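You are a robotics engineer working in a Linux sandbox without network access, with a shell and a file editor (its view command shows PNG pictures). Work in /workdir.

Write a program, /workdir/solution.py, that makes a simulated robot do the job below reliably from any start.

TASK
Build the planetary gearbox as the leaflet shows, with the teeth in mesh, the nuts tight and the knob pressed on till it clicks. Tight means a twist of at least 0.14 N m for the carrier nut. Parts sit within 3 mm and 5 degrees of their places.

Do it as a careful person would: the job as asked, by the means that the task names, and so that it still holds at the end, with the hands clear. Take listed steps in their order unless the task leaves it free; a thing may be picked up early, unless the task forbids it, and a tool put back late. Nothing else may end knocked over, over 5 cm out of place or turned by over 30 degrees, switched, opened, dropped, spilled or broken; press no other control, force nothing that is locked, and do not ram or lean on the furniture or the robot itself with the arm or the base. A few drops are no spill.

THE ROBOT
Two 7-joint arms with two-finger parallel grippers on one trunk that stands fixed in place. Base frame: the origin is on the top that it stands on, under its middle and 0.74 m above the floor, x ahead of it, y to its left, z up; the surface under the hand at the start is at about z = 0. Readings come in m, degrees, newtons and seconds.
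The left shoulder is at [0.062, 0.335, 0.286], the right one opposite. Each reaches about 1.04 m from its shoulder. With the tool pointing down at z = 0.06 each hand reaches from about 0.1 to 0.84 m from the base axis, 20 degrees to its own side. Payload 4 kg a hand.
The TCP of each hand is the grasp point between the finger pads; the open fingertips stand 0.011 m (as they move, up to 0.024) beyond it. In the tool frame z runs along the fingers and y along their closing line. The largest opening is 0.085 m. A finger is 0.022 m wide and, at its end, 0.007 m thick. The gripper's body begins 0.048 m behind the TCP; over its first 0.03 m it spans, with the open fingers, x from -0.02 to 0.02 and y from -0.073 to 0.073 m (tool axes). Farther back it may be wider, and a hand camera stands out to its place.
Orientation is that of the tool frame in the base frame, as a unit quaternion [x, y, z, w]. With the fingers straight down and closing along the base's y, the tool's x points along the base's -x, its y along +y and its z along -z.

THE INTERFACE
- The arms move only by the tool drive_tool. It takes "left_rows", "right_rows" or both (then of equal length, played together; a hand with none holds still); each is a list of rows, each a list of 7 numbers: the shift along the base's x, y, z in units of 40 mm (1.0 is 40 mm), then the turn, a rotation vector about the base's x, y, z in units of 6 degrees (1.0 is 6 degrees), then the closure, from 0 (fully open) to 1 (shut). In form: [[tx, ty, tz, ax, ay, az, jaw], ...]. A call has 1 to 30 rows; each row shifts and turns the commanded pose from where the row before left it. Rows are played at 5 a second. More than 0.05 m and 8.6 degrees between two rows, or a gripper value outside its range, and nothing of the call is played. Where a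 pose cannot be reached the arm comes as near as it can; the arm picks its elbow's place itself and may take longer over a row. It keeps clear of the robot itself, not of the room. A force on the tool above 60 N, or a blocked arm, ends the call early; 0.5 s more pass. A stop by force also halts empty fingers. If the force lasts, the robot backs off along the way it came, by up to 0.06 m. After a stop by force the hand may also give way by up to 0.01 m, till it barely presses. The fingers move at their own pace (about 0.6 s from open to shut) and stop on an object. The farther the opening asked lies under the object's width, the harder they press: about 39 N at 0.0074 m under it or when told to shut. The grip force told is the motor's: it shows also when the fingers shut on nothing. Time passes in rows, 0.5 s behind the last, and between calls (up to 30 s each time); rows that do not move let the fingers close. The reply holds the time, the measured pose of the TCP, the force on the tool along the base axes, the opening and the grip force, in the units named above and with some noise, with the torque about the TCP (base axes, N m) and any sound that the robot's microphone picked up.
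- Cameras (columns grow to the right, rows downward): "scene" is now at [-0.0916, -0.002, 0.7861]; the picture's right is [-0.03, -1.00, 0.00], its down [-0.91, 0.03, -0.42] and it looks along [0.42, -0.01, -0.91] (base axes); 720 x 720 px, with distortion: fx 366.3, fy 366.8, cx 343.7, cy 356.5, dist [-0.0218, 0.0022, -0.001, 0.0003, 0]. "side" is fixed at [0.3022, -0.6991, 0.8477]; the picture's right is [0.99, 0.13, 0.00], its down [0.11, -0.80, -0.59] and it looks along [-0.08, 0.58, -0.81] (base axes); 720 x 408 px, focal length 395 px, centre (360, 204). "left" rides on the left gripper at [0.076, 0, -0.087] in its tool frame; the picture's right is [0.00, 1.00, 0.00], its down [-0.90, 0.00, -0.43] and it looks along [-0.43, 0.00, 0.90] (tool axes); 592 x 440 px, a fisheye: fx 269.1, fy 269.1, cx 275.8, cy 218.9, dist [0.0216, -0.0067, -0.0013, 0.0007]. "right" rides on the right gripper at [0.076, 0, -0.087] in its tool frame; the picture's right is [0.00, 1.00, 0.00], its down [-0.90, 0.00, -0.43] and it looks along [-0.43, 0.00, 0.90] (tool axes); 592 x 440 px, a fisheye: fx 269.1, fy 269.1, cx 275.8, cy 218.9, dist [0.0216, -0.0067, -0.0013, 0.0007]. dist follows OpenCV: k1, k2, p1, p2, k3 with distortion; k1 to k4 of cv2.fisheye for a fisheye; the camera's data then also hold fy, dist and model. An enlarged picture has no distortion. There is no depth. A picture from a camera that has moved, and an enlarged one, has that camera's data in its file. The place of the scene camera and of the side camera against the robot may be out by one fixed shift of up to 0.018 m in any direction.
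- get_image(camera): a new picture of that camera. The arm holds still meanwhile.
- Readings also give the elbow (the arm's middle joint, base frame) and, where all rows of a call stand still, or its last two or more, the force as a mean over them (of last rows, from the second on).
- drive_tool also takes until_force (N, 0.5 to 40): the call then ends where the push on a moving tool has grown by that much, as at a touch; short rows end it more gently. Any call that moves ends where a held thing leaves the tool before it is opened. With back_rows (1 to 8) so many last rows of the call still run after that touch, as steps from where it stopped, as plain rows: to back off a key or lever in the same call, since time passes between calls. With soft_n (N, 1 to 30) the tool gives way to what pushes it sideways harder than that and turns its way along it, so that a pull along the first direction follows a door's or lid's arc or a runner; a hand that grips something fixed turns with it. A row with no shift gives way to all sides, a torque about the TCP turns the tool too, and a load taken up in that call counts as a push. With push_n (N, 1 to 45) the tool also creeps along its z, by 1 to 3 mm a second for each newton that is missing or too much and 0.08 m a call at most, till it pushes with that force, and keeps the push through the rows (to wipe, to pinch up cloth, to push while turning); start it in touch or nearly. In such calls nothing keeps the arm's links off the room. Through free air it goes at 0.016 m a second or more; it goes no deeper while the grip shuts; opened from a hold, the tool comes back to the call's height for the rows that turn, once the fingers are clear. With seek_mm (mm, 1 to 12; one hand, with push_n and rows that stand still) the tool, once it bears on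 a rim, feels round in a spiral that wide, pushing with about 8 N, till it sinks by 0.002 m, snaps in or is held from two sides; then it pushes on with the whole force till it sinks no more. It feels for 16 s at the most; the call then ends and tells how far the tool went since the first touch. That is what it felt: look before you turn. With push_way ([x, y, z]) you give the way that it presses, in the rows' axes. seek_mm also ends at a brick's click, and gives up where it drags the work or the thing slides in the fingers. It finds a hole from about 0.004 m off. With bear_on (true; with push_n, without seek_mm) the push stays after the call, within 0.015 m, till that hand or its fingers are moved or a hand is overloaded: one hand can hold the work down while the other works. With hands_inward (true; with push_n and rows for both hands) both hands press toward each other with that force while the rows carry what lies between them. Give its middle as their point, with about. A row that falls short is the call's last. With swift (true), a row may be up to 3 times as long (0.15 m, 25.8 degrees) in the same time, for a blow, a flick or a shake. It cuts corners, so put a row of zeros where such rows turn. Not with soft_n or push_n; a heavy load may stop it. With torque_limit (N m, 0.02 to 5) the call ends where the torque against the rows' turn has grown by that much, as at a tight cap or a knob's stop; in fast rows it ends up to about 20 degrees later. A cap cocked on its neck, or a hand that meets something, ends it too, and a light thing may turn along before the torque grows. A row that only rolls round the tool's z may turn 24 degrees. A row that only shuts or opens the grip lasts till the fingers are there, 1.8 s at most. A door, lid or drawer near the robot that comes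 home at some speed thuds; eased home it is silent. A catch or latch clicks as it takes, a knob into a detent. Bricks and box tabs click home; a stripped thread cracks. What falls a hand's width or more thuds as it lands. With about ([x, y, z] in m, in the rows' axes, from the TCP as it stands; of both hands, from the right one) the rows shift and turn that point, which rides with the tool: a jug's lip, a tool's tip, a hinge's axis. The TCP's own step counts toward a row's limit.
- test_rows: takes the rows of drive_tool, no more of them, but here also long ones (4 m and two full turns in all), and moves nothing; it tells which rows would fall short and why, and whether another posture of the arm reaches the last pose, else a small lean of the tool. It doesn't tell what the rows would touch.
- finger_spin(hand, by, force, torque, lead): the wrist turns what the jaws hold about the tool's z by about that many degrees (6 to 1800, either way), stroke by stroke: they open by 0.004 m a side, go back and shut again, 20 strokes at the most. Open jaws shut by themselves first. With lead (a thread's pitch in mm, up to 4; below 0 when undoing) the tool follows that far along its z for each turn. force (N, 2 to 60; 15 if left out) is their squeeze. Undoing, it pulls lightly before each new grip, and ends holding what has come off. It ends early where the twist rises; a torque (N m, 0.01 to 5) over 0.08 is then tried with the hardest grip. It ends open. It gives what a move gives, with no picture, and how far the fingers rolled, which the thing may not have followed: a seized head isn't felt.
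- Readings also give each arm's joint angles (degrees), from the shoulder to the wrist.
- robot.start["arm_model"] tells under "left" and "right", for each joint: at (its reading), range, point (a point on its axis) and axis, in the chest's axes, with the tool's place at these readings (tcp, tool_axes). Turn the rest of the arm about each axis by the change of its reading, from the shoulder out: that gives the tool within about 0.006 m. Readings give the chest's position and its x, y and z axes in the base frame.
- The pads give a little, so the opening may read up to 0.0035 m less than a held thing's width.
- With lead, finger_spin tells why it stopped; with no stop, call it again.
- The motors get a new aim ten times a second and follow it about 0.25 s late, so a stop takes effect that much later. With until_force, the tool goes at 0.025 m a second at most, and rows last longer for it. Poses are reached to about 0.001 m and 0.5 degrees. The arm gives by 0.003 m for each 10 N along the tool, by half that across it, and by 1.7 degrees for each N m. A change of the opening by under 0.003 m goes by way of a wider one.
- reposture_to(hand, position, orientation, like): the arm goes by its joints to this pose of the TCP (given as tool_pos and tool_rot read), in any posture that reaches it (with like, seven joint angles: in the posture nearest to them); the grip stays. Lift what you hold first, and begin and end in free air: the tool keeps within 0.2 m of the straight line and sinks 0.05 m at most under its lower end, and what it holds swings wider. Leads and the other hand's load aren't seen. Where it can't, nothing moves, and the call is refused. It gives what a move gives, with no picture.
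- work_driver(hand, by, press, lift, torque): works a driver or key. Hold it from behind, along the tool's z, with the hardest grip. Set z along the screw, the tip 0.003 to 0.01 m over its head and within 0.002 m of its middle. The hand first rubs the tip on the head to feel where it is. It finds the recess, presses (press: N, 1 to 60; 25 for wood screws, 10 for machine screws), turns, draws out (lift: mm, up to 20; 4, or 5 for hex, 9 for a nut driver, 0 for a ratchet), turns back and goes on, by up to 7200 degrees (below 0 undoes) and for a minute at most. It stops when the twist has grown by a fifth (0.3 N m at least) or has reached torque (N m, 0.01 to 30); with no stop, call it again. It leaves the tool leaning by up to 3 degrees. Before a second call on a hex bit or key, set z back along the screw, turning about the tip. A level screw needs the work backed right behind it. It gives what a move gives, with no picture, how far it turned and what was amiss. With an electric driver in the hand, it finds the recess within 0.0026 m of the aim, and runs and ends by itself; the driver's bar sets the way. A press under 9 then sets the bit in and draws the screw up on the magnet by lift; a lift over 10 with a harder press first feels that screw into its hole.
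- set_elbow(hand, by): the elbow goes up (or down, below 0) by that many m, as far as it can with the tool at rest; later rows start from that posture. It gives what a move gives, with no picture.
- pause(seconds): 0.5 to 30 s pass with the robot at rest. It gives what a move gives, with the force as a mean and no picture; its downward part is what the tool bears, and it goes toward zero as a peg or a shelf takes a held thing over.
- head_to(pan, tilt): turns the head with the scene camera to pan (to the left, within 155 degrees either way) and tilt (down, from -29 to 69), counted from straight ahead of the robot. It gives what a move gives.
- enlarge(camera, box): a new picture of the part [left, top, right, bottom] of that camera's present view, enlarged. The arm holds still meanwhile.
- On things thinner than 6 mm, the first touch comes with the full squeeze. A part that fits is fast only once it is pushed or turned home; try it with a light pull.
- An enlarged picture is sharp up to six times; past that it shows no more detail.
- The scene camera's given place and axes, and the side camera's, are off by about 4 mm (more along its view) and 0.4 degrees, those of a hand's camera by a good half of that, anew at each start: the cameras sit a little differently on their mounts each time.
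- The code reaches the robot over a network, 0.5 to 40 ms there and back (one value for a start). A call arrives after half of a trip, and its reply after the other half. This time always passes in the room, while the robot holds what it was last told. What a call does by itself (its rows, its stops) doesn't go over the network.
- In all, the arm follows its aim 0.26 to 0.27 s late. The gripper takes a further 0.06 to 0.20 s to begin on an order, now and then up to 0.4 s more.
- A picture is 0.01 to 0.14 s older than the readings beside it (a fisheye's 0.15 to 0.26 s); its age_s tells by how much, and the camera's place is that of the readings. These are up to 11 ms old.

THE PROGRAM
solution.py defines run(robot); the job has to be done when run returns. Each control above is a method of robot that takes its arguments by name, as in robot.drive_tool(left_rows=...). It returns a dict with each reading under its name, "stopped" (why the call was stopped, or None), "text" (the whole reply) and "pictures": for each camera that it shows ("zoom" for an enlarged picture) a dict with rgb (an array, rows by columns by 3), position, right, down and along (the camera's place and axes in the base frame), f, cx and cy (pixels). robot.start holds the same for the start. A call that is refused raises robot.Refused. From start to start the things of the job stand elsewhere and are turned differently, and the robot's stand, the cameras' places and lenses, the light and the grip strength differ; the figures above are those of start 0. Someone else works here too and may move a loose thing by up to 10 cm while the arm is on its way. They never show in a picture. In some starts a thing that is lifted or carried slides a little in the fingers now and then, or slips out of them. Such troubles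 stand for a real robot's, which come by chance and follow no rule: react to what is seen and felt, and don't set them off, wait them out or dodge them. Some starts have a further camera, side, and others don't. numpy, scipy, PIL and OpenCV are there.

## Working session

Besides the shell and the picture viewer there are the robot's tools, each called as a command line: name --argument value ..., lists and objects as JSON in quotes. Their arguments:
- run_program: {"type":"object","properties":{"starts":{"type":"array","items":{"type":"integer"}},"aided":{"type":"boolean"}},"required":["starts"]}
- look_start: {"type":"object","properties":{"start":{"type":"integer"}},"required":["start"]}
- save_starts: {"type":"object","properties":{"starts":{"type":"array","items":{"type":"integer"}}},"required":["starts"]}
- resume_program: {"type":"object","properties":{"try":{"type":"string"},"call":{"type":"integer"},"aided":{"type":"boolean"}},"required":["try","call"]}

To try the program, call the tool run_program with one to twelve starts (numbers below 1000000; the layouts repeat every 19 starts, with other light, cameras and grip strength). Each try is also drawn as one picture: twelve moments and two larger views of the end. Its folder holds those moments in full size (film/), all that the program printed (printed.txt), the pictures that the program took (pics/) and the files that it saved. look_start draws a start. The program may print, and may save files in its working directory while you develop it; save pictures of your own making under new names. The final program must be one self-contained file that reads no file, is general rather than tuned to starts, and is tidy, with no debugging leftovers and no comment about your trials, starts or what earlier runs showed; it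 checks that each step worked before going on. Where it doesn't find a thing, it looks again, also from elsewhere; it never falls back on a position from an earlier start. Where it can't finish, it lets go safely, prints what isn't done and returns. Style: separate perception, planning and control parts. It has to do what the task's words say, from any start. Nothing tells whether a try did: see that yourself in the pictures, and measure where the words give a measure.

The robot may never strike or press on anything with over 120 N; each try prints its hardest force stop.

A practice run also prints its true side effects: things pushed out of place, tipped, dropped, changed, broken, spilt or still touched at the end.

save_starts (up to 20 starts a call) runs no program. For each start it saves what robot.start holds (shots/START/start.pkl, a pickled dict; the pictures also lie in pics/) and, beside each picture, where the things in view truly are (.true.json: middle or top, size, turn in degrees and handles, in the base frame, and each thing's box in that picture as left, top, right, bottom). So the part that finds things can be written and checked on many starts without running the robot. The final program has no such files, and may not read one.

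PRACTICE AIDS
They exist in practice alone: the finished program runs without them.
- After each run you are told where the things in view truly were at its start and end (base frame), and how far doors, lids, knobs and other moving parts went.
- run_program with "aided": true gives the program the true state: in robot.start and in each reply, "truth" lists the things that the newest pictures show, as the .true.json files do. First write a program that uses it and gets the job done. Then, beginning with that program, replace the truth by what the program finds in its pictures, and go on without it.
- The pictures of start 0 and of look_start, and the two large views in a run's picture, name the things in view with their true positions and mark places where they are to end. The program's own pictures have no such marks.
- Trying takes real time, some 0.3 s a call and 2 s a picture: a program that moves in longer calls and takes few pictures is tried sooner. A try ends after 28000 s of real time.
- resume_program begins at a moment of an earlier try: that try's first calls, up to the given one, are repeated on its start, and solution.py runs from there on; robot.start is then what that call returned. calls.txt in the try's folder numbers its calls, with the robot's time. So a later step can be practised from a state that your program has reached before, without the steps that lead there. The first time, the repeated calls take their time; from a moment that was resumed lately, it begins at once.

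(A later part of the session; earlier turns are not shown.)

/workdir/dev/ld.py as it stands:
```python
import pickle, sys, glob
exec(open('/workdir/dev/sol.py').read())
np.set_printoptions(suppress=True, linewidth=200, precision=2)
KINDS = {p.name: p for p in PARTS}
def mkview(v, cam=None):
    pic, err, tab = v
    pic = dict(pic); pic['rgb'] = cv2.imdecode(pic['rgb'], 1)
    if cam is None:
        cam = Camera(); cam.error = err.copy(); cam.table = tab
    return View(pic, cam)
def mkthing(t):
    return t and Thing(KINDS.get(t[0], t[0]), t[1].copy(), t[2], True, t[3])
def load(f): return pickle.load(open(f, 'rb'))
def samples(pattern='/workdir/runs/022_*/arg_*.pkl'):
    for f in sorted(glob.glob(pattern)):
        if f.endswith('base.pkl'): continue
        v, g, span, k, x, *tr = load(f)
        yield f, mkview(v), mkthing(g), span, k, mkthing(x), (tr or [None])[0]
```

run_program --starts '[114,118,119,120,121,123,124,127,128,130,131,126]' --aided true

```text
start 114: the program ran to its end; ended at 742 s after 429 calls; force stops 0; side effects: none; picture: runs/028_start114/film.png
truly, at the start (base frame, m): gearbox base middle [0.264, -0.051, 0.03], turned -91.0 degrees; ring gear middle [0.19, 0.18, 0.008], turned -95.0 degrees; ball bearing middle [0.225, -0.173, 0.016], turned -81.0 degrees; ball bearing middle [0.232, -0.216, 0.016], turned -81.0 degrees; ball bearing middle [0.239, -0.26, 0.016], turned -81.0 degrees; ball bearing middle [0.247, -0.303, 0.016], turned -81.0 degrees; ball bearing middle [0.254, -0.346, 0.016], turned -81.0 degrees; sun gear middle [0.359, -0.224, 0.024], turned -119.0 degrees; planet gear middle [0.228, 0.344, 0.011], turned -177.0 degrees; planet gear middle [0.319, 0.274, 0.011], turned -137.0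 degrees; planet gear middle [0.101, 0.023, 0.011], turned 125.0 degrees; planet carrier middle [0.493, -0.444, 0.006], turned 179.0 degrees; carrier nut middle [0.397, 0.037, 0.007], turned 179.0 degrees; carrier nut middle [0.406, -0.412, 0.007], turned -98.0 degrees; carrier nut middle [0.412, -0.145, 0.007], turned 40.0 degrees; drive knob middle [0.362, -0.352, 0.009], turned -5.0 degrees
truly, at the end (base frame, m): gearbox base middle [0.264, -0.051, 0.03], turned -91.0 degrees; ring gear middle [0.265, -0.052, 0.022], turned -147.0 degrees; ball bearing middle [0.246, -0.082, 0.019], turned -129.0 degrees; ball bearing middle [0.247, -0.02, 0.019], turned -73.0 degrees; ball bearing middle [0.3, -0.052, 0.019], turned -21.0 degrees; ball bearing middle [0.264, -0.051, 0.019], turned -60.0 degrees; ball bearing middle [0.254, -0.346, 0.016], turned -83.0 degrees; sun gear middle [0.265, -0.051, 0.039], turned -105.0 degrees; planet gear middle [0.3, -0.053, 0.026], turned 86.0 degrees; planet gear middle [0.248, -0.02, 0.026], turned -92.0 degrees; planet gear middle [0.245, -0.082, 0.026], turned -153.0 degrees; planet carrier middle [0.302, -0.074, 0.04], turned -99.0 degrees; carrier nut middle [0.397, 0.037, 0.007], turned 179.0 degrees; carrier nut middle [0.406, -0.412, 0.007], turned -98.0 degrees; carrier nut middle [0.412, -0.145, 0.007], turned 40.0 degrees; drive knob middle [0.362, -0.352, 0.009], turned -5.0 degrees
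[134] INJECT lift bearing base [-10.0, -295.0] now ([-10.0, -295.0, 16.0], 0)
[136] Trying again: the bearing slipped out of the fingers
[660] INJECT late carrier base [43.0, -15.0] now ([38.0, -23.0, 40.0], 29)
[661] Trying again: the carrier slipped out of the fingers
[719] Trying again: neither hand can get at the carrier
[723] Trying again: neither hand can get at the carrier
[725] Trying again: neither hand can get at the carrier
[727] Trying again: neither hand can get at the carrier
[729] Trying again: neither hand can get at the carrier
[731] Trying again: neither hand can get at the carrier
[733] Trying again: neither hand can get at the carrier
[735] Trying again: neither hand can get at the carrier
[737] Giving up: neither hand can get at the carrier. Not done: carrier on the pins, nut on pin 1, nut on pin 2, nut on pin 3, bearing in the carrier, knob on the shaft
wall 986 cpu 77 MB 285

start 118: the program ran to its end; ended at 4238 s after 1670 calls; force stops 0; side effects: none; picture: runs/028_start118/film.png
truly, at the start (base frame, m): gearbox base middle [0.292, -0.102, 0.03], turned -92.0 degrees; ring gear middle [0.205, 0.093, 0.008], turned -145.0 degrees; ball bearing middle [0.285, -0.227, 0.016], turned -90.0 degrees; ball bearing middle [0.285, -0.271, 0.016], turned -90.0 degrees; ball bearing middle [0.285, -0.315, 0.016], turned -90.0 degrees; ball bearing middle [0.285, -0.359, 0.016], turned -90.0 degrees; ball bearing middle [0.285, -0.403, 0.016], turned -90.0 degrees; sun gear middle [0.376, 0.151, 0.024], turned -140.0 degrees; planet gear middle [0.444, 0.257, 0.011], turned 18.0 degrees; planet gear middle [0.181, 0.313, 0.011], turned -53.0 degrees; planet gear middle [0.439, 0.013, 0.011], turned -174.0 degrees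; planet carrier middle [0.434, -0.259, 0.006], turned -159.0 degrees; carrier nut middle [0.316, -0.485, 0.007], turned 110.0 degrees; carrier nut middle [0.133, -0.316, 0.007], turned -178.0 degrees; carrier nut middle [0.268, -0.477, 0.007], turned -72.0 degrees; drive knob middle [0.494, -0.417, 0.009], turned -152.0 degrees
truly, at the end (base frame, m): gearbox base middle [0.291, -0.106, 0.03], turned -96.0 degrees; ring gear middle [0.29, -0.106, 0.022], turned 178.0 degrees; ball bearing middle [0.277, -0.073, 0.019], turned 143.0 degrees; ball bearing middle [0.327, -0.11, 0.019], turned -26.0 degrees; ball bearing middle [0.291, -0.105, 0.019], turned -100.0 degrees; ball bearing middle [0.27, -0.135, 0.019], turned -143.0 degrees; ball bearing middle [0.29, -0.105, 0.047], turned -29.0 degrees; sun gear middle [0.29, -0.105, 0.039], turned 177.0 degrees; planet gear middle [0.326, -0.111, 0.026], turned 28.0 degrees; planet gear middle [0.277, -0.073, 0.026], turned -120.0 degrees; planet gear middle [0.27, -0.135, 0.026], turned 164.0 degrees; planet carrier middle [0.3, -0.107, 0.043], turned -97.0 degrees; carrier nut middle [0.327, -0.11, 0.053], turned 112.0 degrees; carrier nut middle [0.276, -0.073, 0.053], turned 149.0 degrees; carrier nut middle [0.269, -0.135, 0.053], turned -26.0 degrees; drive knob middle [0.29, -0.105, 0.061], turned -99.0 degrees
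[67] Trying again: the ring gear slipped out of the fingers
[267] Trying again: the bearing slipped out of the fingers
[356] INJECT travel bearing base [96.0, 148.0] now ([95.0, 150.0, 4.0], 0)
[357] Trying again: the bearing slipped out of the fingers
[420] INJECT seat bearing base [-17.0, 32.0] now ([-16.0, 31.0, 19.0], 0)
[421] Trying again: the bearing slipped out of the fingers
[637] Trying again: the planet gear slipped out of the fingers
[1164] Trying again: the planet gear stays awkward to take
[1576] Trying again: the planet gear stays awkward to take
[1987] Trying again: the planet gear stays awkward to take
[2403] Trying again: the planet gear stays awkward to take
[2743] Trying again: the planet gear slipped out of the fingers
[2931] INJECT seat nut base [36.0, -1.0] now ([37.0, -1.0, 58.0], 0)
[2932] Trying again: the nut slipped out of the fingers
[3245] Trying again: the nut slipped out of the fingers
[3716] INJECT travel nut base [-10.0, -18.0] now ([-10.0, -19.0, 54.0], 15)
[3717] Trying again: the nut slipped out of the fingers
wall 6255 cpu 345 MB 285

start 119: the program ran to its end; ended at 556 s after 322 calls; force stops 0; side effects: none; picture: runs/028_start119/film.png
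truly, at the start (base frame, m): gearbox base middle [0.346, 0.203, 0.03], turned -91.0 degrees; ring gear middle [0.197, 0.392, 0.008], turned 174.0 degrees; ball bearing middle [0.283, 0.067, 0.016], turned -123.0 degrees; ball bearing middle [0.259, 0.03, 0.016], turned -123.0 degrees; ball bearing middle [0.235, -0.007, 0.016], turned -123.0 degrees; ball bearing middle [0.211, -0.044, 0.016], turned -123.0 degrees; ball bearing middle [0.187, -0.08, 0.016], turned -123.0 degrees; sun gear middle [0.478, 0.078, 0.024], turned 23.0 degrees; planet gear middle [0.372, 0.649, 0.011], turned -52.0 degrees; planet gear middle [0.425, 0.467, 0.011], turned -44.0 degrees; planet gear middle [0.076, 0.444, 0.011], turned -66.0 degrees; planet carrier middle [0.378, 0.049, 0.006], turned -64.0 degrees; carrier nut middle [0.475, -0.192, 0.007], turned 79.0 degrees; carrier nut middle [0.457, -0.017, 0.007], turned 83.0 degrees; carrier nut middle [0.357, -0.081, 0.007], turned -156.0 degrees; drive knob middle [0.468, 0.334, 0.009], turned 38.0 degrees
truly, at the end (base frame, m): gearbox base middle [0.346, 0.203, 0.03], turned -91.0 degrees; ring gear middle [0.347, 0.203, 0.022], turned 160.0 degrees; ball bearing middle [0.31, 0.091, 0.004], turned 128.0 degrees; ball bearing middle [0.327, 0.172, 0.019], turned 172.0 degrees; ball bearing middle [0.329, 0.234, 0.019], turned -114.0 degrees; ball bearing middle [0.382, 0.202, 0.019], turned -54.0 degrees; ball bearing middle [0.346, 0.203, 0.019], turned -111.0 degrees; sun gear middle [0.346, 0.203, 0.039], turned 51.0 degrees; planet gear middle [0.382, 0.202, 0.026], turned -99.0 degrees; planet gear middle [0.348, 0.24, 0.037], turned -105.0 degrees; planet gear middle [0.076, 0.444, 0.011], turned -66.0 degrees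; planet carrier middle [0.378, 0.049, 0.006], turned -64.0 degrees; carrier nut middle [0.475, -0.192, 0.007], turned 79.0 degrees; carrier nut middle [0.457, -0.017, 0.007], turned 83.0 degrees; carrier nut middle [0.357, -0.081, 0.007], turned -156.0 degrees; drive knob middle [0.468, 0.334, 0.009], turned 38.0 degrees
[110] INJECT late bearing base [-35.0, -79.0] now ([-36.0, -112.0, 4.0], 180)
[111] Trying again: the bearing slipped out of the fingers
[465] Trying again: the planet gear slipped out of the fingers
[529] Trying again: neither hand can get at the planet gear
[534] Trying again: neither hand can get at the planet gear
[536] Trying again: neither hand can get at the planet gear
[538] Trying again: neither hand can get at the planet gear
[540] Trying again: neither hand can get at the planet gear
[543] Trying again: neither hand can get at the planet gear
[545] Trying again: neither hand can get at the planet gear
[547] Trying again: neither hand can get at the planet gear
[549] Giving up: neither hand can get at the planet gear. Not done: planet gear on pin 2, planet gear on pin 3, carrier on the pins, nut on pin 1, nut on pin 2, nut on pin 3, bearing in the carrier, knob on the shaft
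wall 751 cpu 64 MB 285

start 120: the program ran to its end; ended at 9049 s after 3690 calls; force stops 0; side effects: none; picture: runs/028_start120/film.png
truly, at the start (base frame, m): gearbox base middle [0.28, 0.148, 0.03], turned -135.0 degrees; ring gear middle [0.346, 0.343, 0.008], turned 110.0 degrees; ball bearing middle [0.188, 0.023, 0.016], turned -135.0 degrees; ball bearing middle [0.157, -0.008, 0.016], turned -135.0 degrees; ball bearing middle [0.126, -0.039, 0.016], turned -135.0 degrees; ball bearing middle [0.095, -0.07, 0.016], turned -135.0 degrees; ball bearing middle [0.064, -0.102, 0.016], turned -135.0 degrees; sun gear middle [0.419, 0.219, 0.024], turned 86.0 degrees; planet gear middle [0.48, 0.43, 0.011], turned -28.0 degrees; planet gear middle [0.48, 0.259, 0.011], turned -48.0 degrees; planet gear middle [0.36, 0.019, 0.011], turned -87.0 degrees; planet carrier middle [0.275, -0.05, 0.006], turned -127.0 degrees; carrier nut middle [0.148, 0.178, 0.007], turned 76.0 degrees; carrier nut middle [-0.102, 0.074, 0.007], turned -74.0 degrees; carrier nut middle [0.089, -0.178, 0.007], turned -20.0 degrees; drive knob middle [0.307, -0.202, 0.009], turned 129.0 degrees
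truly, at the end (base frame, m): gearbox base middle [0.28, 0.148, 0.03], turned -135.0 degrees; ring gear middle [0.279, 0.148, 0.022], turned -174.0 degrees; ball bearing middle [0.279, 0.148, 0.019], turned -134.0 degrees; ball bearing middle [0.305, 0.123, 0.019], turned -29.0 degrees; ball bearing middle [0.236, 0.131, 0.026], turned -69.0 degrees; ball bearing middle [0.245, 0.139, 0.035], turned -120.0 degrees; ball bearing middle [0.288, 0.183, 0.019], turned -136.0 degrees; sun gear middle [0.419, 0.219, 0.024], turned 86.0 degrees; planet gear middle [0.48, 0.43, 0.011], turned -28.0 degrees; planet gear middle [0.48, 0.259, 0.011], turned -48.0 degrees; planet gear middle [0.36, 0.019, 0.011], turned -87.0 degrees; planet carrier middle [0.275, -0.05, 0.006], turned -127.0 degrees; carrier nut middle [0.148, 0.178, 0.007], turned 76.0 degrees; carrier nut middle [-0.102, 0.074, 0.007], turned -74.0 degrees; carrier nut middle [0.089, -0.178, 0.007], turned -20.0 degrees; drive knob middle [0.307, -0.202, 0.009], turned 129.0 degrees
[205] INJECT late bearing base [-48.0, -18.0] now ([-42.0, -16.0, 25.0], 90)
[206] Trying again: the bearing slipped out of the fingers
[2185] Trying again: the bearing on pin 3 does not sit right
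[3435] Trying again: the bearing on pin 3 does not sit right
[4486] Trying again: the bearing on pin 3 does not sit right
[5587] INJECT late bearing base [56.0, 7.0] now ([57.0, 5.0, 33.0], 0)
[5588] Trying again: the bearing slipped out of the fingers
[6097] Trying again: the bearing on pin 3 does not sit right
[6775] Trying again: the bearing on pin 3 does not sit right
[7357] Trying again: the bearing on pin 3 does not sit right
[8118] Trying again: the bearing on pin 3 does not sit right
[8793] INJECT late bearing base [-34.0, -10.0] now ([-44.0, -18.0, 25.0], 64)
[8794] Trying again: the bearing slipped out of the fingers
[9044] Giving up: the fingers did not close on the bearing. Not done: bearing on pin 3, sun gear on its bearing, planet gear on pin 1, planet gear on pin 2, planet gear on pin 3, carrier on the pins, nut on pin 1, nut on pin 2, nut on pin 3, bearing in the carrier, knob on the shaft
wall 10352 cpu 2735 MB 284

start 121: the program ran to its end; ended at 1003 s after 564 calls; force stops 0; side effects: none; picture: runs/028_start121/film.png
truly, at the start (base frame, m): gearbox base middle [0.282, 0.208, 0.03], turned -91.0 degrees; ring gear middle [0.228, 0.429, 0.008], turned -88.0 degrees; ball bearing middle [0.285, 0.045, 0.016], turned -94.0 degrees; ball bearing middle [0.283, 0.002, 0.016], turned -94.0 degrees; ball bearing middle [0.28, -0.042, 0.016], turned -94.0 degrees; ball bearing middle [0.277, -0.086, 0.016], turned -94.0 degrees; ball bearing middle [0.274, -0.13, 0.016], turned -94.0 degrees; sun gear middle [0.35, 0.408, 0.024], turned -65.0 degrees; planet gear middle [0.456, 0.396, 0.011], turned -13.0 degrees; planet gear middle [0.125, 0.558, 0.011], turned 95.0 degrees; planet gear middle [0.416, 0.157, 0.011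], turned 44.0 degrees; planet carrier middle [0.448, 0.051, 0.006], turned -92.0 degrees; carrier nut middle [0.37, 0.088, 0.007], turned -24.0 degrees; carrier nut middle [0.22, 0.058, 0.007], turned -166.0 degrees; carrier nut middle [0.478, -0.101, 0.007], turned -175.0 degrees; drive knob middle [0.376, -0.055, 0.009], turned 156.0 degrees
truly, at the end (base frame, m): gearbox base middle [0.282, 0.208, 0.03], turned -91.0 degrees; ring gear middle [0.282, 0.208, 0.022], turned -18.0 degrees; ball bearing middle [0.282, 0.208, 0.019], turned -77.0 degrees; ball bearing middle [0.264, 0.24, 0.019], turned -39.0 degrees; ball bearing middle [0.318, 0.208, 0.019], turned -40.0 degrees; ball bearing middle [0.263, 0.177, 0.019], turned -83.0 degrees; ball bearing middle [0.274, -0.13, 0.016], turned -94.0 degrees; sun gear middle [0.282, 0.208, 0.039], turned 80.0 degrees; planet gear middle [0.264, 0.24, 0.026], turned -5.0 degrees; planet gear middle [0.264, 0.177, 0.026], turned -66.0 degrees; planet gear middle [0.318, 0.208, 0.026], turned 52.0 degrees; planet carrier middle [0.321, 0.184, 0.039], turned -107.0 degrees; carrier nut middle [0.37, 0.088, 0.007], turned -24.0 degrees; carrier nut middle [0.22, 0.058, 0.007], turned -166.0 degrees; carrier nut middle [0.478, -0.101, 0.007], turned -175.0 degrees; drive knob middle [0.376, -0.055, 0.009], turned 156.0 degrees
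[192] Trying again: the bearing slipped out of the fingers
[458] INJECT travel sun gear base [54.0, 91.0] now ([56.0, 136.0, 13.0], 116)
[459] Trying again: the sun gear slipped out of the fingers
[574] INJECT seat sun gear base [1.0, -1.0] now ([0.0, -0.0, 39.0], 0)
[576] Trying again: the sun gear slipped out of the fingers
[767] INJECT travel planet gear base [170.0, 245.0] now ([182.0, 242.0, 11.0], 180)
[768] Trying again: the planet gear slipped out of the fingers
[813] Trying again: the planet gear slipped out of the fingers
[924] INJECT travel carrier base [16.0, -32.0] now ([40.0, -24.0, 39.0], 18)
[925] Trying again: the carrier slipped out of the fingers
[979] Trying again: neither hand can get at the carrier
[983] Trying again: neither hand can get at the carrier
[985] Trying again: neither hand can get at the carrier
[987] Trying again: neither hand can get at the carrier
[989] Trying again: neither hand can get at the carrier
[991] Trying again: neither hand can get at the carrier
[993] Trying again: neither hand can get at the carrier
[996] Trying again: neither hand can get at the carrier
[997] Giving up: neither hand can get at the carrier. Not done: carrier on the pins, nut on pin 1, nut on pin 2, nut on pin 3, bearing in the carrier, knob on the shaft
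wall 1312 cpu 118 MB 292

start 123: the program ran to its end; ended at 1690 s after 692 calls; force stops 0; side effects: none; picture: runs/028_start123/film.png
truly, at the start (base frame, m): gearbox base middle [0.185, 0.019, 0.03], turned -96.0 degrees; ring gear middle [0.21, 0.195, 0.008], turned -86.0 degrees; ball bearing middle [0.23, -0.167, 0.016], turned -102.0 degrees; ball bearing middle [0.221, -0.21, 0.016], turned -102.0 degrees; ball bearing middle [0.212, -0.253, 0.016], turned -102.0 degrees; ball bearing middle [0.202, -0.296, 0.016], turned -102.0 degrees; ball bearing middle [0.193, -0.339, 0.016], turned -102.0 degrees; sun gear middle [0.349, 0.187, 0.024], turned -28.0 degrees; planet gear middle [0.158, 0.37, 0.011], turned 122.0 degrees; planet gear middle [0.342, 0.338, 0.011], turned -34.0 degrees; planet gear middle [0.087, 0.213, 0.011], turned -123.0 degrees; planet carrier middle [0.378, -0.344, 0.006], turned -97.0 degrees; carrier nut middle [0.185, -0.102, 0.007], turned -1.0 degrees; carrier nut middle [0.368, -0.248, 0.007], turned 128.0 degrees; carrier nut middle [0.064, -0.166, 0.007], turned 33.0 degrees; drive knob middle [0.349, 0.077, 0.009], turned -132.0 degrees
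truly, at the end (base frame, m): gearbox base middle [0.185, 0.021, 0.03], turned -97.0 degrees; ring gear middle [0.185, 0.021, 0.022], turned -133.0 degrees; ball bearing middle [0.17, 0.053, 0.019], turned -29.0 degrees; ball bearing middle [0.22, 0.017, 0.019], turned -33.0 degrees; ball bearing middle [0.185, 0.021, 0.019], turned -81.0 degrees; ball bearing middle [0.163, -0.008, 0.019], turned 164.0 degrees; ball bearing middle [0.185, 0.021, 0.047], turned -122.0 degrees; sun gear middle [0.185, 0.021, 0.039], turned -48.0 degrees; planet gear middle [0.163, -0.008, 0.026], turned -40.0 degrees; planet gear middle [0.22, 0.017, 0.026], turned -40.0 degrees; planet gear middle [0.17, 0.054, 0.026], turned -70.0 degrees; planet carrier middle [0.194, 0.02, 0.043], turned -96.0 degrees; carrier nut middle [0.17, 0.054, 0.053], turned 62.0 degrees; carrier nut middle [0.22, 0.017, 0.053], turned 81.0 degrees; carrier nut middle [0.163, -0.008, 0.053], turned -88.0 degrees; drive knob middle [0.185, 0.021, 0.061], turned -154.0 degrees
[228] INJECT travel bearing base [35.0, -137.0] now ([35.0, -138.0, 4.0], 0)
[229] Trying again: the bearing slipped out of the fingers
[713] INJECT travel carrier base [102.0, -66.0] now ([104.0, -76.0, 6.0], 0)
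[715] Trying again: the carrier slipped out of the fingers
wall 2784 cpu 77 MB 284

start 124: the program ran to its end; ended at 1703 s after 682 calls; force stops 0; side effects: none; picture: runs/028_start124/film.png
truly, at the start (base frame, m): gearbox base middle [0.282, 0.141, 0.03], turned -81.0 degrees; ring gear middle [0.256, 0.433, 0.008], turned 79.0 degrees; ball bearing middle [0.309, -0.01, 0.016], turned -107.0 degrees; ball bearing middle [0.296, -0.052, 0.016], turned -107.0 degrees; ball bearing middle [0.284, -0.094, 0.016], turned -107.0 degrees; ball bearing middle [0.271, -0.136, 0.016], turned -107.0 degrees; ball bearing middle [0.259, -0.179, 0.016], turned -107.0 degrees; sun gear middle [0.392, 0.306, 0.024], turned -7.0 degrees; planet gear middle [0.108, 0.178, 0.011], turned -142.0 degrees; planet gear middle [0.398, 0.428, 0.011], turned -161.0 degrees; planet gear middle [0.463, 0.244, 0.011], turned 65.0 degrees; planet carrier middle [0.44, 0.036, 0.006], turned 82.0 degrees; carrier nut middle [0.484, 0.185, 0.007], turned 117.0 degrees; carrier nut middle [0.39, -0.131, 0.007], turned 4.0 degrees; carrier nut middle [0.455, -0.131, 0.007], turned -71.0 degrees; drive knob middle [0.19, -0.257, 0.009], turned 56.0 degrees
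truly, at the end (base frame, m): gearbox base middle [0.282, 0.14, 0.03], turned -80.0 degrees; ring gear middle [0.282, 0.14, 0.022], turned 8.0 degrees; ball bearing middle [0.282, 0.14, 0.047], turned 108.0 degrees; ball bearing middle [0.317, 0.146, 0.019], turned 94.0 degrees; ball bearing middle [0.282, 0.141, 0.019], turned -93.0 degrees; ball bearing middle [0.259, 0.168, 0.019], turned -99.0 degrees; ball bearing middle [0.269, 0.107, 0.019], turned 35.0 degrees; sun gear middle [0.282, 0.141, 0.039], turned -48.0 degrees; planet gear middle [0.259, 0.168, 0.026], turned -69.0 degrees; planet gear middle [0.269, 0.107, 0.026], turned -100.0 degrees; planet gear middle [0.317, 0.146, 0.026], turned -101.0 degrees; planet carrier middle [0.276, 0.147, 0.043], turned 40.0 degrees; carrier nut middle [0.27, 0.107, 0.053], turned 134.0 degrees; carrier nut middle [0.318, 0.147, 0.053], turned -128.0 degrees; carrier nut middle [0.259, 0.168, 0.053], turned 6.0 degrees; drive knob middle [0.282, 0.141, 0.061], turned 21.0 degrees
[56] Trying again: the ring gear needs another grasp
[106] Trying again: the fingers met something beside the ring gear
[230] INJECT late bearing base [42.0, -43.0] now ([43.0, -43.0, 33.0], 0)
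[232] Trying again: the bearing slipped out of the fingers
[441] INJECT late bearing base [5.0, -72.0] now ([15.0, -114.0, 4.0], 180)
[442] Trying again: the bearing slipped out of the fingers
[649] INJECT travel planet gear base [111.0, 223.0] now ([111.0, 223.0, 11.0], 0)
[650] Trying again: the planet gear slipped out of the fingers
wall 2735 cpu 91 MB 284

start 127: the program ran to its end; ended at 557 s after 304 calls; force stops 0; side effects: none; picture: runs/028_start127/film.png
truly, at the start (base frame, m): gearbox base middle [0.238, 0.075, 0.03], turned 101.0 degrees; ring gear middle [0.298, 0.302, 0.008], turned 89.0 degrees; ball bearing middle [0.269, -0.093, 0.016], turned -94.0 degrees; ball bearing middle [0.266, -0.137, 0.016], turned -94.0 degrees; ball bearing middle [0.264, -0.181, 0.016], turned -94.0 degrees; ball bearing middle [0.261, -0.225, 0.016], turned -94.0 degrees; ball bearing middle [0.258, -0.269, 0.016], turned -94.0 degrees; sun gear middle [0.275, 0.429, 0.024], turned 72.0 degrees; planet gear middle [0.123, 0.248, 0.011], turned 3.0 degrees; planet gear middle [0.17, 0.376, 0.011], turned -75.0 degrees; planet gear middle [0.423, 0.219, 0.011], turned -76.0 degrees; planet carrier middle [0.396, 0.012, 0.006], turned 2.0 degrees; carrier nut middle [0.412, -0.146, 0.007], turned -154.0 degrees; carrier nut middle [0.447, -0.28, 0.007], turned -21.0 degrees; carrier nut middle [0.051, -0.2, 0.007], turned 180.0 degrees; drive knob middle [0.329, -0.288, 0.009], turned 91.0 degrees
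truly, at the end (base frame, m): gearbox base middle [0.238, 0.075, 0.03], turned 101.0 degrees; ring gear middle [0.238, 0.076, 0.022], turned 130.0 degrees; ball bearing middle [0.238, 0.075, 0.019], turned -66.0 degrees; ball bearing middle [0.262, 0.048, 0.019], turned -55.0 degrees; ball bearing middle [0.263, -0.181, 0.016], turned -94.0 degrees; ball bearing middle [0.279, 0.06, 0.025], turned -3.0 degrees; ball bearing middle [0.203, 0.069, 0.019], turned -11.0 degrees; sun gear middle [0.275, 0.429, 0.024], turned 72.0 degrees; planet gear middle [0.123, 0.248, 0.011], turned 3.0 degrees; planet gear middle [0.17, 0.376, 0.011], turned -75.0 degrees; planet gear middle [0.423, 0.219, 0.011], turned -76.0 degrees; planet carrier middle [0.396, 0.012, 0.006], turned 2.0 degrees; carrier nut middle [0.412, -0.146, 0.007], turned -154.0 degrees; carrier nut middle [0.447, -0.28, 0.007], turned -21.0 degrees; carrier nut middle [0.051, -0.2, 0.007], turned 180.0 degrees; drive knob middle [0.329, -0.288, 0.009], turned 91.0 degrees
[112] INJECT late bearing base [6.0, -17.0] now ([7.0, -18.0, 18.0], 0)
[113] Trying again: the bearing slipped out of the fingers
[308] INJECT travel bearing base [36.0, -129.0] now ([35.0, -129.0, 4.0], 0)
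[310] Trying again: the bearing slipped out of the fingers
[409] Trying again: the bearing slipped out of the fingers
[522] Trying again: neither hand can get at the bearing
[536] Trying again: neither hand can get at the bearing
[538] Trying again: neither hand can get at the bearing
[540] Trying again: neither hand can get at the bearing
[542] Trying again: neither hand can get at the bearing
[545] Trying again: neither hand can get at the bearing
[547] Trying again: neither hand can get at the bearing
[549] Trying again: neither hand can get at the bearing
[551] Giving up: neither hand can get at the bearing. Not done: bearing on pin 3, sun gear on its bearing, planet gear on pin 1, planet gear on pin 2, planet gear on pin 3, carrier on the pins, nut on pin 1, nut on pin 2, nut on pin 3, bearing in the carrier, knob on the shaft
wall 770 cpu 105 MB 284

start 128: the program ran to its end; ended at 1916 s after 784 calls; force stops 0; side effects: none; picture: runs/028_start128/film.png
truly, at the start (base frame, m): gearbox base middle [0.225, -0.049, 0.03], turned 178.0 degrees; ring gear middle [0.115, 0.174, 0.008], turned -116.0 degrees; ball bearing middle [0.229, -0.203, 0.016], turned -87.0 degrees; ball bearing middle [0.231, -0.247, 0.016], turned -87.0 degrees; ball bearing middle [0.233, -0.291, 0.016], turned -87.0 degrees; ball bearing middle [0.235, -0.335, 0.016], turned -87.0 degrees; ball bearing middle [0.237, -0.379, 0.016], turned -87.0 degrees; sun gear middle [0.312, 0.21, 0.024], turned -78.0 degrees; planet gear middle [0.277, 0.141, 0.011], turned 165.0 degrees; planet gear middle [0.403, -0.103, 0.011], turned -10.0 degrees; planet gear middle [0.398, 0.102, 0.011], turned 20.0 degrees; planet carrier middle [0.397, -0.186, 0.006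], turned -171.0 degrees; carrier nut middle [0.355, -0.336, 0.007], turned -2.0 degrees; carrier nut middle [0.167, -0.335, 0.007], turned -20.0 degrees; carrier nut middle [0.357, -0.466, 0.007], turned -146.0 degrees; drive knob middle [0.359, -0.278, 0.009], turned -137.0 degrees
truly, at the end (base frame, m): gearbox base middle [0.226, -0.051, 0.03], turned 177.0 degrees; ring gear middle [0.226, -0.051, 0.022], turned -137.0 degrees; ball bearing middle [0.195, -0.031, 0.019], turned -41.0 degrees; ball bearing middle [0.258, -0.034, 0.019], turned -161.0 degrees; ball bearing middle [0.224, -0.087, 0.019], turned -104.0 degrees; ball bearing middle [0.226, -0.051, 0.019], turned -83.0 degrees; ball bearing middle [0.226, -0.051, 0.047], turned -3.0 degrees; sun gear middle [0.226, -0.051, 0.039], turned -49.0 degrees; planet gear middle [0.196, -0.031, 0.026], turned 177.0 degrees; planet gear middle [0.257, -0.034, 0.026], turned -89.0 degrees; planet gear middle [0.224, -0.087, 0.026], turned -60.0 degrees; planet carrier middle [0.225, -0.06, 0.043], turned 178.0 degrees; carrier nut middle [0.257, -0.034, 0.053], turned -163.0 degrees; carrier nut middle [0.195, -0.031, 0.053], turned -7.0 degrees; carrier nut middle [0.224, -0.087, 0.053], turned -48.0 degrees; drive knob middle [0.226, -0.051, 0.061], turned 134.0 degrees
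[326] INJECT seat sun gear base [-1.0, 0.0] now ([0.0, -1.0, 39.0], 0)
[327] Trying again: the sun gear slipped out of the fingers
[526] INJECT travel carrier base [35.0, -17.0] now ([30.0, -37.0, 38.0], 14)
[528] Trying again: the carrier slipped out of the fingers
[959] INJECT late nut base [79.0, -39.0] now ([98.0, -40.0, 7.0], 0)
[961] Trying again: the nut slipped out of the fingers
[1656] Trying again: the bearing slipped out of the fingers
[1706] INJECT travel bearing base [32.0, 10.0] now ([32.0, 17.0, 19.0], 0)
[1707] Trying again: the bearing slipped out of the fingers
[1835] Trying again: the knob slipped out of the fingers
wall 3047 cpu 149 MB 285

start 130: the program ran to its end; ended at 283 s after 152 calls; force stops 0; side effects: none; picture: runs/028_start130/film.png
truly, at the start (base frame, m): gearbox base middle [0.179, -0.004, 0.03], turned -86.0 degrees; ring gear middle [0.052, 0.163, 0.008], turned 179.0 degrees; ball bearing middle [0.195, -0.142, 0.016], turned -90.0 degrees; ball bearing middle [0.195, -0.186, 0.016], turned -90.0 degrees; ball bearing middle [0.196, -0.23, 0.016], turned -90.0 degrees; ball bearing middle [0.196, -0.274, 0.016], turned -90.0 degrees; ball bearing middle [0.196, -0.318, 0.016], turned -90.0 degrees; sun gear middle [0.206, 0.154, 0.024], turned 75.0 degrees; planet gear middle [0.195, 0.28, 0.011], turned -169.0 degrees; planet gear middle [0.274, 0.225, 0.011], turned -167.0 degrees; planet gear middle [0.266, 0.308, 0.011], turned -118.0 degrees; planet carrier middle [0.326, -0.091, 0.006], turned -98.0 degrees; carrier nut middle [0.276, -0.283, 0.007], turned -46.0 degrees; carrier nut middle [0.274, -0.163, 0.007], turned -63.0 degrees; carrier nut middle [0.181, -0.396, 0.007], turned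 18.0 degrees; drive knob middle [0.12, -0.174, 0.009], turned 26.0 degrees
truly, at the end (base frame, m): gearbox base middle [0.179, -0.004, 0.03], turned -86.0 degrees; ring gear middle [0.18, -0.004, 0.022], turned 138.0 degrees; ball bearing middle [0.195, -0.142, 0.016], turned -90.0 degrees; ball bearing middle [0.18, -0.004, 0.019], turned -70.0 degrees; ball bearing middle [0.207, 0.015, 0.018], turned 2.0 degrees; ball bearing middle [0.196, -0.274, 0.016], turned -90.0 degrees; ball bearing middle [0.196, -0.318, 0.016], turned -90.0 degrees; sun gear middle [0.206, 0.154, 0.024], turned 75.0 degrees; planet gear middle [0.195, 0.28, 0.011], turned -169.0 degrees; planet gear middle [0.274, 0.225, 0.011], turned -167.0 degrees; planet gear middle [0.266, 0.308, 0.011], turned -118.0 degrees; planet carrier middle [0.326, -0.091, 0.006], turned -98.0 degrees; carrier nut middle [0.276, -0.283, 0.007], turned -46.0 degrees; carrier nut middle [0.274, -0.163, 0.007], turned -63.0 degrees; carrier nut middle [0.181, -0.396, 0.007], turned 18.0 degrees; drive knob middle [0.12, -0.174, 0.009], turned 26.0 degrees
[179] Trying again: the bearing slipped out of the fingers
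[243] Trying again: neither hand can get at the bearing
[258] Trying again: neither hand can get at the bearing
[261] Trying again: neither hand can get at the bearing
[263] Trying again: neither hand can get at the bearing
[266] Trying again: neither hand can get at the bearing
[269] Trying again: neither hand can get at the bearing
[272] Trying again: neither hand can get at the bearing
[275] Trying again: neither hand can get at the bearing
[277] Giving up: neither hand can get at the bearing. Not done: bearing on pin 1, bearing on pin 2, bearing on pin 3, sun gear on its bearing, planet gear on pin 1, planet gear on pin 2, planet gear on pin 3, carrier on the pins, nut on pin 1, nut on pin 2, nut on pin 3, bearing in the carrier, knob on the shaft
wall 415 cpu 55 MB 284

start 131: the program ran to its end; ended at 2721 s after 907 calls; force stops 0; side effects: none; picture: runs/028_start131/film.png
truly, at the start (base frame, m): gearbox base middle [0.254, -0.009, 0.03], turned 84.0 degrees; ring gear middle [0.237, 0.19, 0.008], turned -152.0 degrees; ball bearing middle [0.325, -0.177, 0.016], turned -102.0 degrees; ball bearing middle [0.315, -0.22, 0.016], turned -102.0 degrees; ball bearing middle [0.306, -0.263, 0.016], turned -102.0 degrees; ball bearing middle [0.297, -0.306, 0.016], turned -102.0 degrees; ball bearing middle [0.288, -0.349, 0.016], turned -102.0 degrees; sun gear middle [0.405, 0.079, 0.024], turned -79.0 degrees; planet gear middle [0.367, 0.27, 0.011], turned -10.0 degrees; planet gear middle [0.179, 0.36, 0.011], turned -157.0 degrees; planet gear middle [0.482, 0.091, 0.011], turned -130.0 degrees; planet carrier middle [0.414, -0.023, 0.006], turned -163.0 degrees; carrier nut middle [0.595, -0.223, 0.007], turned -69.0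 degrees; carrier nut middle [0.512, -0.314, 0.007], turned -147.0 degrees; carrier nut middle [0.441, -0.261, 0.007], turned -119.0 degrees; drive knob middle [0.165, -0.285, 0.009], turned -177.0 degrees
truly, at the end (base frame, m): gearbox base middle [0.252, -0.009, 0.03], turned 83.0 degrees; ring gear middle [0.253, -0.009, 0.022], turned 161.0 degrees; ball bearing middle [0.252, -0.009, 0.019], turned -84.0 degrees; ball bearing middle [0.252, -0.009, 0.047], turned 24.0 degrees; ball bearing middle [0.266, -0.043, 0.019], turned -103.0 degrees; ball bearing middle [0.216, -0.006, 0.019], turned -10.0 degrees; ball bearing middle [0.273, 0.02, 0.019], turned -133.0 degrees; sun gear middle [0.253, -0.009, 0.039], turned -77.0 degrees; planet gear middle [0.265, -0.043, 0.026], turned -49.0 degrees; planet gear middle [0.273, 0.02, 0.026], turned 24.0 degrees; planet gear middle [0.216, -0.006, 0.026], turned -93.0 degrees; planet carrier middle [0.256, -0.018, 0.043], turned -157.0 degrees; carrier nut middle [0.273, 0.019, 0.053], turned -24.0 degrees; carrier nut middle [0.266, -0.043, 0.053], turned -77.0 degrees; carrier nut middle [0.216, -0.005, 0.053], turned -90.0 degrees; drive knob middle [0.253, -0.009, 0.061], turned -105.0 degrees
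[146] INJECT travel bearing base [59.0, -175.0] now ([57.0, -175.0, 12.0], 24)
[147] Trying again: the bearing slipped out of the fingers
[454] INJECT travel sun gear base [58.0, 23.0] now ([58.0, 23.0, 53.0], 0)
[456] Trying again: the sun gear slipped out of the fingers
[735] INJECT late planet gear base [23.0, 41.0] now ([22.0, 40.0, 52.0], 74)
[737] Trying again: the planet gear slipped out of the fingers
[889] INJECT seat planet gear base [21.0, 29.0] now ([22.0, 29.0, 34.0], 7)
[890] Trying again: the planet gear slipped out of the fingers
[908] Trying again: the planet gear on pin 3 does not sit right
[1960] Trying again: the nut on pin 2 does not come tight
wall 5726 cpu 146 MB 284

start 126: the program ran to its end; ended at 223 s after 130 calls; force stops 0; side effects: none; picture: runs/028_start126/film.png
truly, at the start (base frame, m): gearbox base middle [0.232, 0.123, 0.03], turned -88.0 degrees; ring gear middle [0.248, 0.295, 0.008], turned -82.0 degrees; ball bearing middle [0.268, -0.011, 0.016], turned -97.0 degrees; ball bearing middle [0.263, -0.055, 0.016], turned -97.0 degrees; ball bearing middle [0.258, -0.099, 0.016], turned -97.0 degrees; ball bearing middle [0.253, -0.143, 0.016], turned -97.0 degrees; ball bearing middle [0.248, -0.186, 0.016], turned -97.0 degrees; sun gear middle [0.422, 0.051, 0.024], turned 151.0 degrees; planet gear middle [0.36, 0.284, 0.011], turned 96.0 degrees; planet gear middle [0.379, 0.415, 0.011], turned -177.0 degrees; planet gear middle [0.226, 0.424, 0.011], turned 73.0 degrees; planet carrier middle [0.114, -0.177, 0.006], turned -171.0 degrees; carrier nut middle [0.497, -0.16, 0.007], turned -43.0 degrees; carrier nut middle [0.424, -0.054, 0.007], turned 105.0 degrees; carrier nut middle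 [0.157, -0.025, 0.007], turned 58.0 degrees; drive knob middle [0.37, -0.021, 0.009], turned -172.0 degrees
truly, at the end (base frame, m): gearbox base middle [0.232, 0.123, 0.03], turned -88.0 degrees; ring gear middle [0.232, 0.123, 0.022], turned -126.0 degrees; ball bearing middle [0.198, 0.126, 0.018], turned -120.0 degrees; ball bearing middle [0.263, -0.055, 0.016], turned -97.0 degrees; ball bearing middle [0.258, -0.099, 0.016], turned -97.0 degrees; ball bearing middle [0.253, -0.142, 0.016], turned -97.0 degrees; ball bearing middle [0.248, -0.186, 0.016], turned -97.0 degrees; sun gear middle [0.422, 0.051, 0.024], turned 151.0 degrees; planet gear middle [0.36, 0.284, 0.011], turned 96.0 degrees; planet gear middle [0.379, 0.415, 0.011], turned -177.0 degrees; planet gear middle [0.226, 0.424, 0.011], turned 73.0 degrees; planet carrier middle [0.114, -0.177, 0.006], turned -171.0 degrees; carrier nut middle [0.497, -0.16, 0.007], turned -43.0 degrees; carrier nut middle [0.424, -0.054, 0.007], turned 105.0 degrees; carrier nut middle [0.157, -0.025, 0.007], turned 58.0 degrees; drive knob middle [0.37, -0.021, 0.009], turned -172.0 degrees
[108] Trying again: the bearing slipped out of the fingers
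[127] Trying again: the bearing is not on its seat
[190] Trying again: neither hand can get at the bearing
[201] Trying again: neither hand can get at the bearing
[204] Trying again: neither hand can get at the bearing
[206] Trying again: neither hand can get at the bearing
[209] Trying again: neither hand can get at the bearing
[211] Trying again: neither hand can get at the bearing
[214] Trying again: neither hand can get at the bearing
[216] Giving up: neither hand can get at the bearing. Not done: bearing on the stub, bearing on pin 1, bearing on pin 2, bearing on pin 3, sun gear on its bearing, planet gear on pin 1, planet gear on pin 2, planet gear on pin 3, carrier on the pins, nut on pin 1, nut on pin 2, nut on pin 3, bearing in the carrier, knob on the shaft
wall 347 cpu 49 MB 285
```

```bash
cd /workdir; cp -r src src_028; for s in 114 119 121 126 127 130; do echo "--- $s"; grep -E "slipped|STRAY|INJECT" runs/028_start$s/log.txt | tail -4 | cut -c1-200; done; for s in 119 126 127 130 118 121 128; do echo "--- $s"; grep -B4 "PRINT Trying again.*slipped" runs/028_start$s/log.txt | grep -E "left the|held thing" | cut -c1-230; done
```

```text
--- 114
PRINT INJECT late carrier base [43.0, -15.0] now ([38.0, -23.0, 40.0], 29)
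PRINT Trying again: the carrier slipped out of the fingers
  STRAY carrier span 0.09 at [307.0, -66.0] score 1.04 ([292.0, -72.0, 38.0], 'tilt', 29, 'footz', 21.8) TRUE ([302.0, -74.0, 40.0], 29, 13.0) cpu 8
  STRAY carrier span 0.025 at [292.0, -72.0] score 1.12 ([292.0, -71.0, 37.0], 'tilt', 29, 'footz', 21.4) TRUE ([302.0, -74.0, 40.0], 29, 13.0) cpu 3
--- 119
  STRAY bearing span 0.025 at [313.0, 90.0] score 1.02 ([310.0, 91.0, 4.0], 'tilt', 0, 'footz', 0.0) TRUE ([310.0, 91.0, 4.0], 180, 0.0) cpu 12
PRINT Trying again: the planet gear slipped out of the fingers
  STRAY planet span 0.09 at [330.0, 234.0] score 1.16 ([346.0, 238.0, 34.0], 'tilt', 50, 'footz', 15.3) TRUE ([348.0, 240.0, 37.0], 49, 9.0) cpu 5
  STRAY planet span 0.025 at [346.0, 238.0] score 1.12 ([345.0, 238.0, 34.0], 'tilt', 51, 'footz', 15.2) TRUE ([348.0, 240.0, 37.0], 49, 9.0) cpu 4
--- 121
PRINT INJECT travel carrier base [16.0, -32.0] now ([40.0, -24.0, 39.0], 18)
PRINT Trying again: the carrier slipped out of the fingers
  STRAY carrier span 0.09 at [298.0, 176.0] score 1.05 ([313.0, 187.0, 39.0], 'tilt', 17, 'footz', 27.8) TRUE ([321.0, 184.0, 39.0], 18, 19.0) cpu 6
  STRAY carrier span 0.025 at [313.0, 187.0] score 1.11 ([312.0, 186.0, 39.0], 'tilt', 17, 'footz', 27.4) TRUE ([321.0, 184.0, 39.0], 18, 19.0) cpu 3
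--- 126
PRINT Trying again: the bearing slipped out of the fingers
  STRAY bearing span 0.09 at [230.0, 121.0] score 1.00 ([198.0, 126.0, 18.0], 'tilt', 0, 'footz', 14.0) TRUE ([198.0, 126.0, 18.0], 180, 14.0) cpu 8
  STRAY bearing span 0.025 at [198.0, 126.0] score 0.94 ([198.0, 125.0, 18.0], 'tilt', 0, 'footz', 14.0) TRUE ([198.0, 126.0, 18.0], 180, 14.0) cpu 10
--- 127
  STRAY bearing span 0.09 at [266.0, 68.0] score 0.85 ([279.0, 60.0, 25.0], 'tilt', 55, 'footz', 13.9) TRUE ([279.0, 60.0, 25.0], 55, 11.0) cpu 11
  STRAY bearing span 0.025 at [279.0, 60.0] score 0.65 ([279.0, 61.0, 24.0], 'tilt', 55, 'footz', 13.4) TRUE ([279.0, 60.0, 25.0], 55, 11.0) cpu 13
  STRAY bearing span 0.09 at [237.0, 76.0] score 0.91 ([279.0, 61.0, 24.0], 'tilt', 55, 'footz', 13.4) TRUE ([279.0, 60.0, 25.0], 55, 11.0) cpu 3
  STRAY bearing span 0.025 at [279.0, 61.0] score 0.67 ([279.0, 60.0, 25.0], 'tilt', 55, 'footz', 13.7) TRUE ([279.0, 60.0, 25.0], 55, 11.0) cpu 13
--- 130
PRINT Trying again: the bearing slipped out of the fingers
  STRAY bearing span 0.09 at [216.0, -1.0] score 0.91 ([208.0, 15.0, 18.0], 'tilt', 0, 'footz', 14.0) TRUE ([207.0, 15.0, 18.0], 180, 14.0) cpu 7
  STRAY bearing span 0.025 at [208.0, 15.0] score 0.89 ([207.0, 15.0, 18.0], 'tilt', 0, 'footz', 14.0) TRUE ([207.0, 15.0, 18.0], 180, 14.0) cpu 13
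--- 119
  #271 t463.2 repost l n1 d[0.0, 0.0, 0.0] r0  p[329.5, 234.5, 123.6] w12.3 F[0.1, -0.1, 0.8] q[19, 15, -1, 131, 0, 34, 41] stopped (left hand): the held thing left the tool; the commanded pose is now the measured one
--- 126
  #64 t106.1 drive_ r n6 d[0.2, 0.0, -55.9] r0.0  p[230.2, 122.0, 86.9] w5.3 F[-0.1, 0.2, -2.7]  stopped in row 5 (right hand): the held thing left the tool; the commanded pose is now the measured one
--- 127
  #235 t407.5 repost l n1 d[0.0, 0.0, 0.0] r0  p[266.4, 67.7, 112.8] w5.4 F[-0.4, 0.5, -0.6] q[52, 21, 0, 124, 0, 35, 54] stopped (left hand): the held thing left the tool; the commanded pose is now the measured one
--- 130
  #100 t178.0 repost l n1 d[0.0, 0.0, 0.0] r0  p[215.7, -1.2, 111.2] w5.1 F[0.0, -1.0, -0.8] q[66, 24, 1, 118, -1, 38, -68] stopped (left hand): the held thing left the tool; the commanded pose is now the measured one
--- 118
  #31 t65.6 drive_ r n6 d[0.0, 0.0, 15.0] r0.0  p[148.2, 107.7, 46.2] w0.2 F[-0.4, -0.6, -0.2]  stopped in row 6 (right hand): the held thing left the tool; the commanded pose is now the measured one
  #156 t265.1 repost l n1 d[0.0, 0.0, 0.0] r0  p[287.8, -181.0, 113.2] w6.2 F[0.3, 0.2, -0.5] q[65, 44, -2, 78, 1, 58, 4] stopped (left hand): the held thing left the tool; the commanded pose is now the measured one
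  #366 t635.7 repost r n1 d[0.0, 0.0, 0.0] r0  p[404.1, 2.5, 125.0] w12.5 F[0.7, -0.2, 0.5] q[43, 34, -1, 96, 1, 50, -22] heard: thud stopped (right hand): the held thing left the tool; the commanded pose is now the measured one
  #1177 t2741.4 drive_ l n7 d[0.1, -0.1, -65.3] r0.0  p[456.6, 121.7, 106.7] w0.0 F[-0.4, -0.2, -0.6]  stopped in row 3 (left hand): the held thing left the tool; the commanded pose is now the measured one
  #1337 t3243.4 repost r n1 d[0.0, 0.0, 0.0] r0  p[417.3, -106.8, 118.8] w3.3 F[-4.1, 6.1, 1.1] q[31, 38, -1, 91, 0, 66, 2] heard: thud stopped (right hand): the held thing left the tool; the commanded pose is now the measured one
--- 121
  #110 t190.1 drive_ r n8 d[0.0, 0.0, 58.0] r0.0  p[282.7, 1.4, 112.5] w5.8 F[-0.4, -0.4, -0.6]  stopped in row 8 (right hand): the held thing left the tool; the commanded pose is now the measured one
  #454 t811.4 repost l n1 d[0.0, 0.0, 0.0] r0  p[434.8, 399.6, 139.7] w0.0 F[0.4, 0.6, -0.5] q[-35, 28, 4, 118, -46, 53, -42] heard: thud stopped (left hand): the held thing left the tool; the commanded pose is now the measured on
--- 128
  #643 t1654.4 repost l n1 d[0.0, 0.0, 0.0] r0  p[331.4, -21.0, 112.6] w5.2 F[-0.4, 0.5, -0.3] q[52, 32, 1, 103, 0, 45, -11] stopped (left hand): the held thing left the tool; the commanded pose is now the measured one
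```

```bash
cd /workdir && cat dev/dsheet.py | cut -c1-200; python dev/dsheet.py 3 3 $(ls runs/028_start114/stray_*carrier.pkl | tail -1) $(ls runs/028_start121/stray_*carrier.pkl | tail -1) $(ls runs/028_start119/stray_*planet.pkl | tail -1) $(ls runs/028_start127/stray_*.pkl | tail -1) $(ls runs/028_start130/stray_*.pkl | tail -1) $(ls runs/028_start120/stray_*.pkl | sed -n 2p)
```

```text
import sys; exec(open('/workdir/dev/ld.py').read())
sys.path.insert(0,'/workdir/dev'); from sheet import sheet
ims=[]
for f in sys.argv[3:]:
    d=load(f)
    for k,v in enumerate(d['views'][:int(sys.argv[1])]):
        i=mkview(v).picture['rgb'][...,::-1].copy(); cv2.putText(i,f"{f.split('start')[1][:3]}/{f.split('drop_')[1][:2]} {d['true']['tilt']}",(5,30),0,1.1,(0,255,255),2); ims.append(i)
sheet(ims,'/workdir/pics/s.png',int(sys.argv[2]),1500//int(sys.argv[2]))Traceback (most recent call last):
  File "/workdir/dev/dsheet.py", line 7, in <module>
    i=mkview(v).picture['rgb'][...,::-1].copy(); cv2.putText(i,f"{f.split('start')[1][:3]}/{f.split('drop_')[1][:2]} {d['true']['tilt']}",(5,30),0,1.1,(0,255,255),2); ims.append(i)
                                                                                            ~~~~~~~~~~~~~~~~^^^
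IndexError: list index out of range
```

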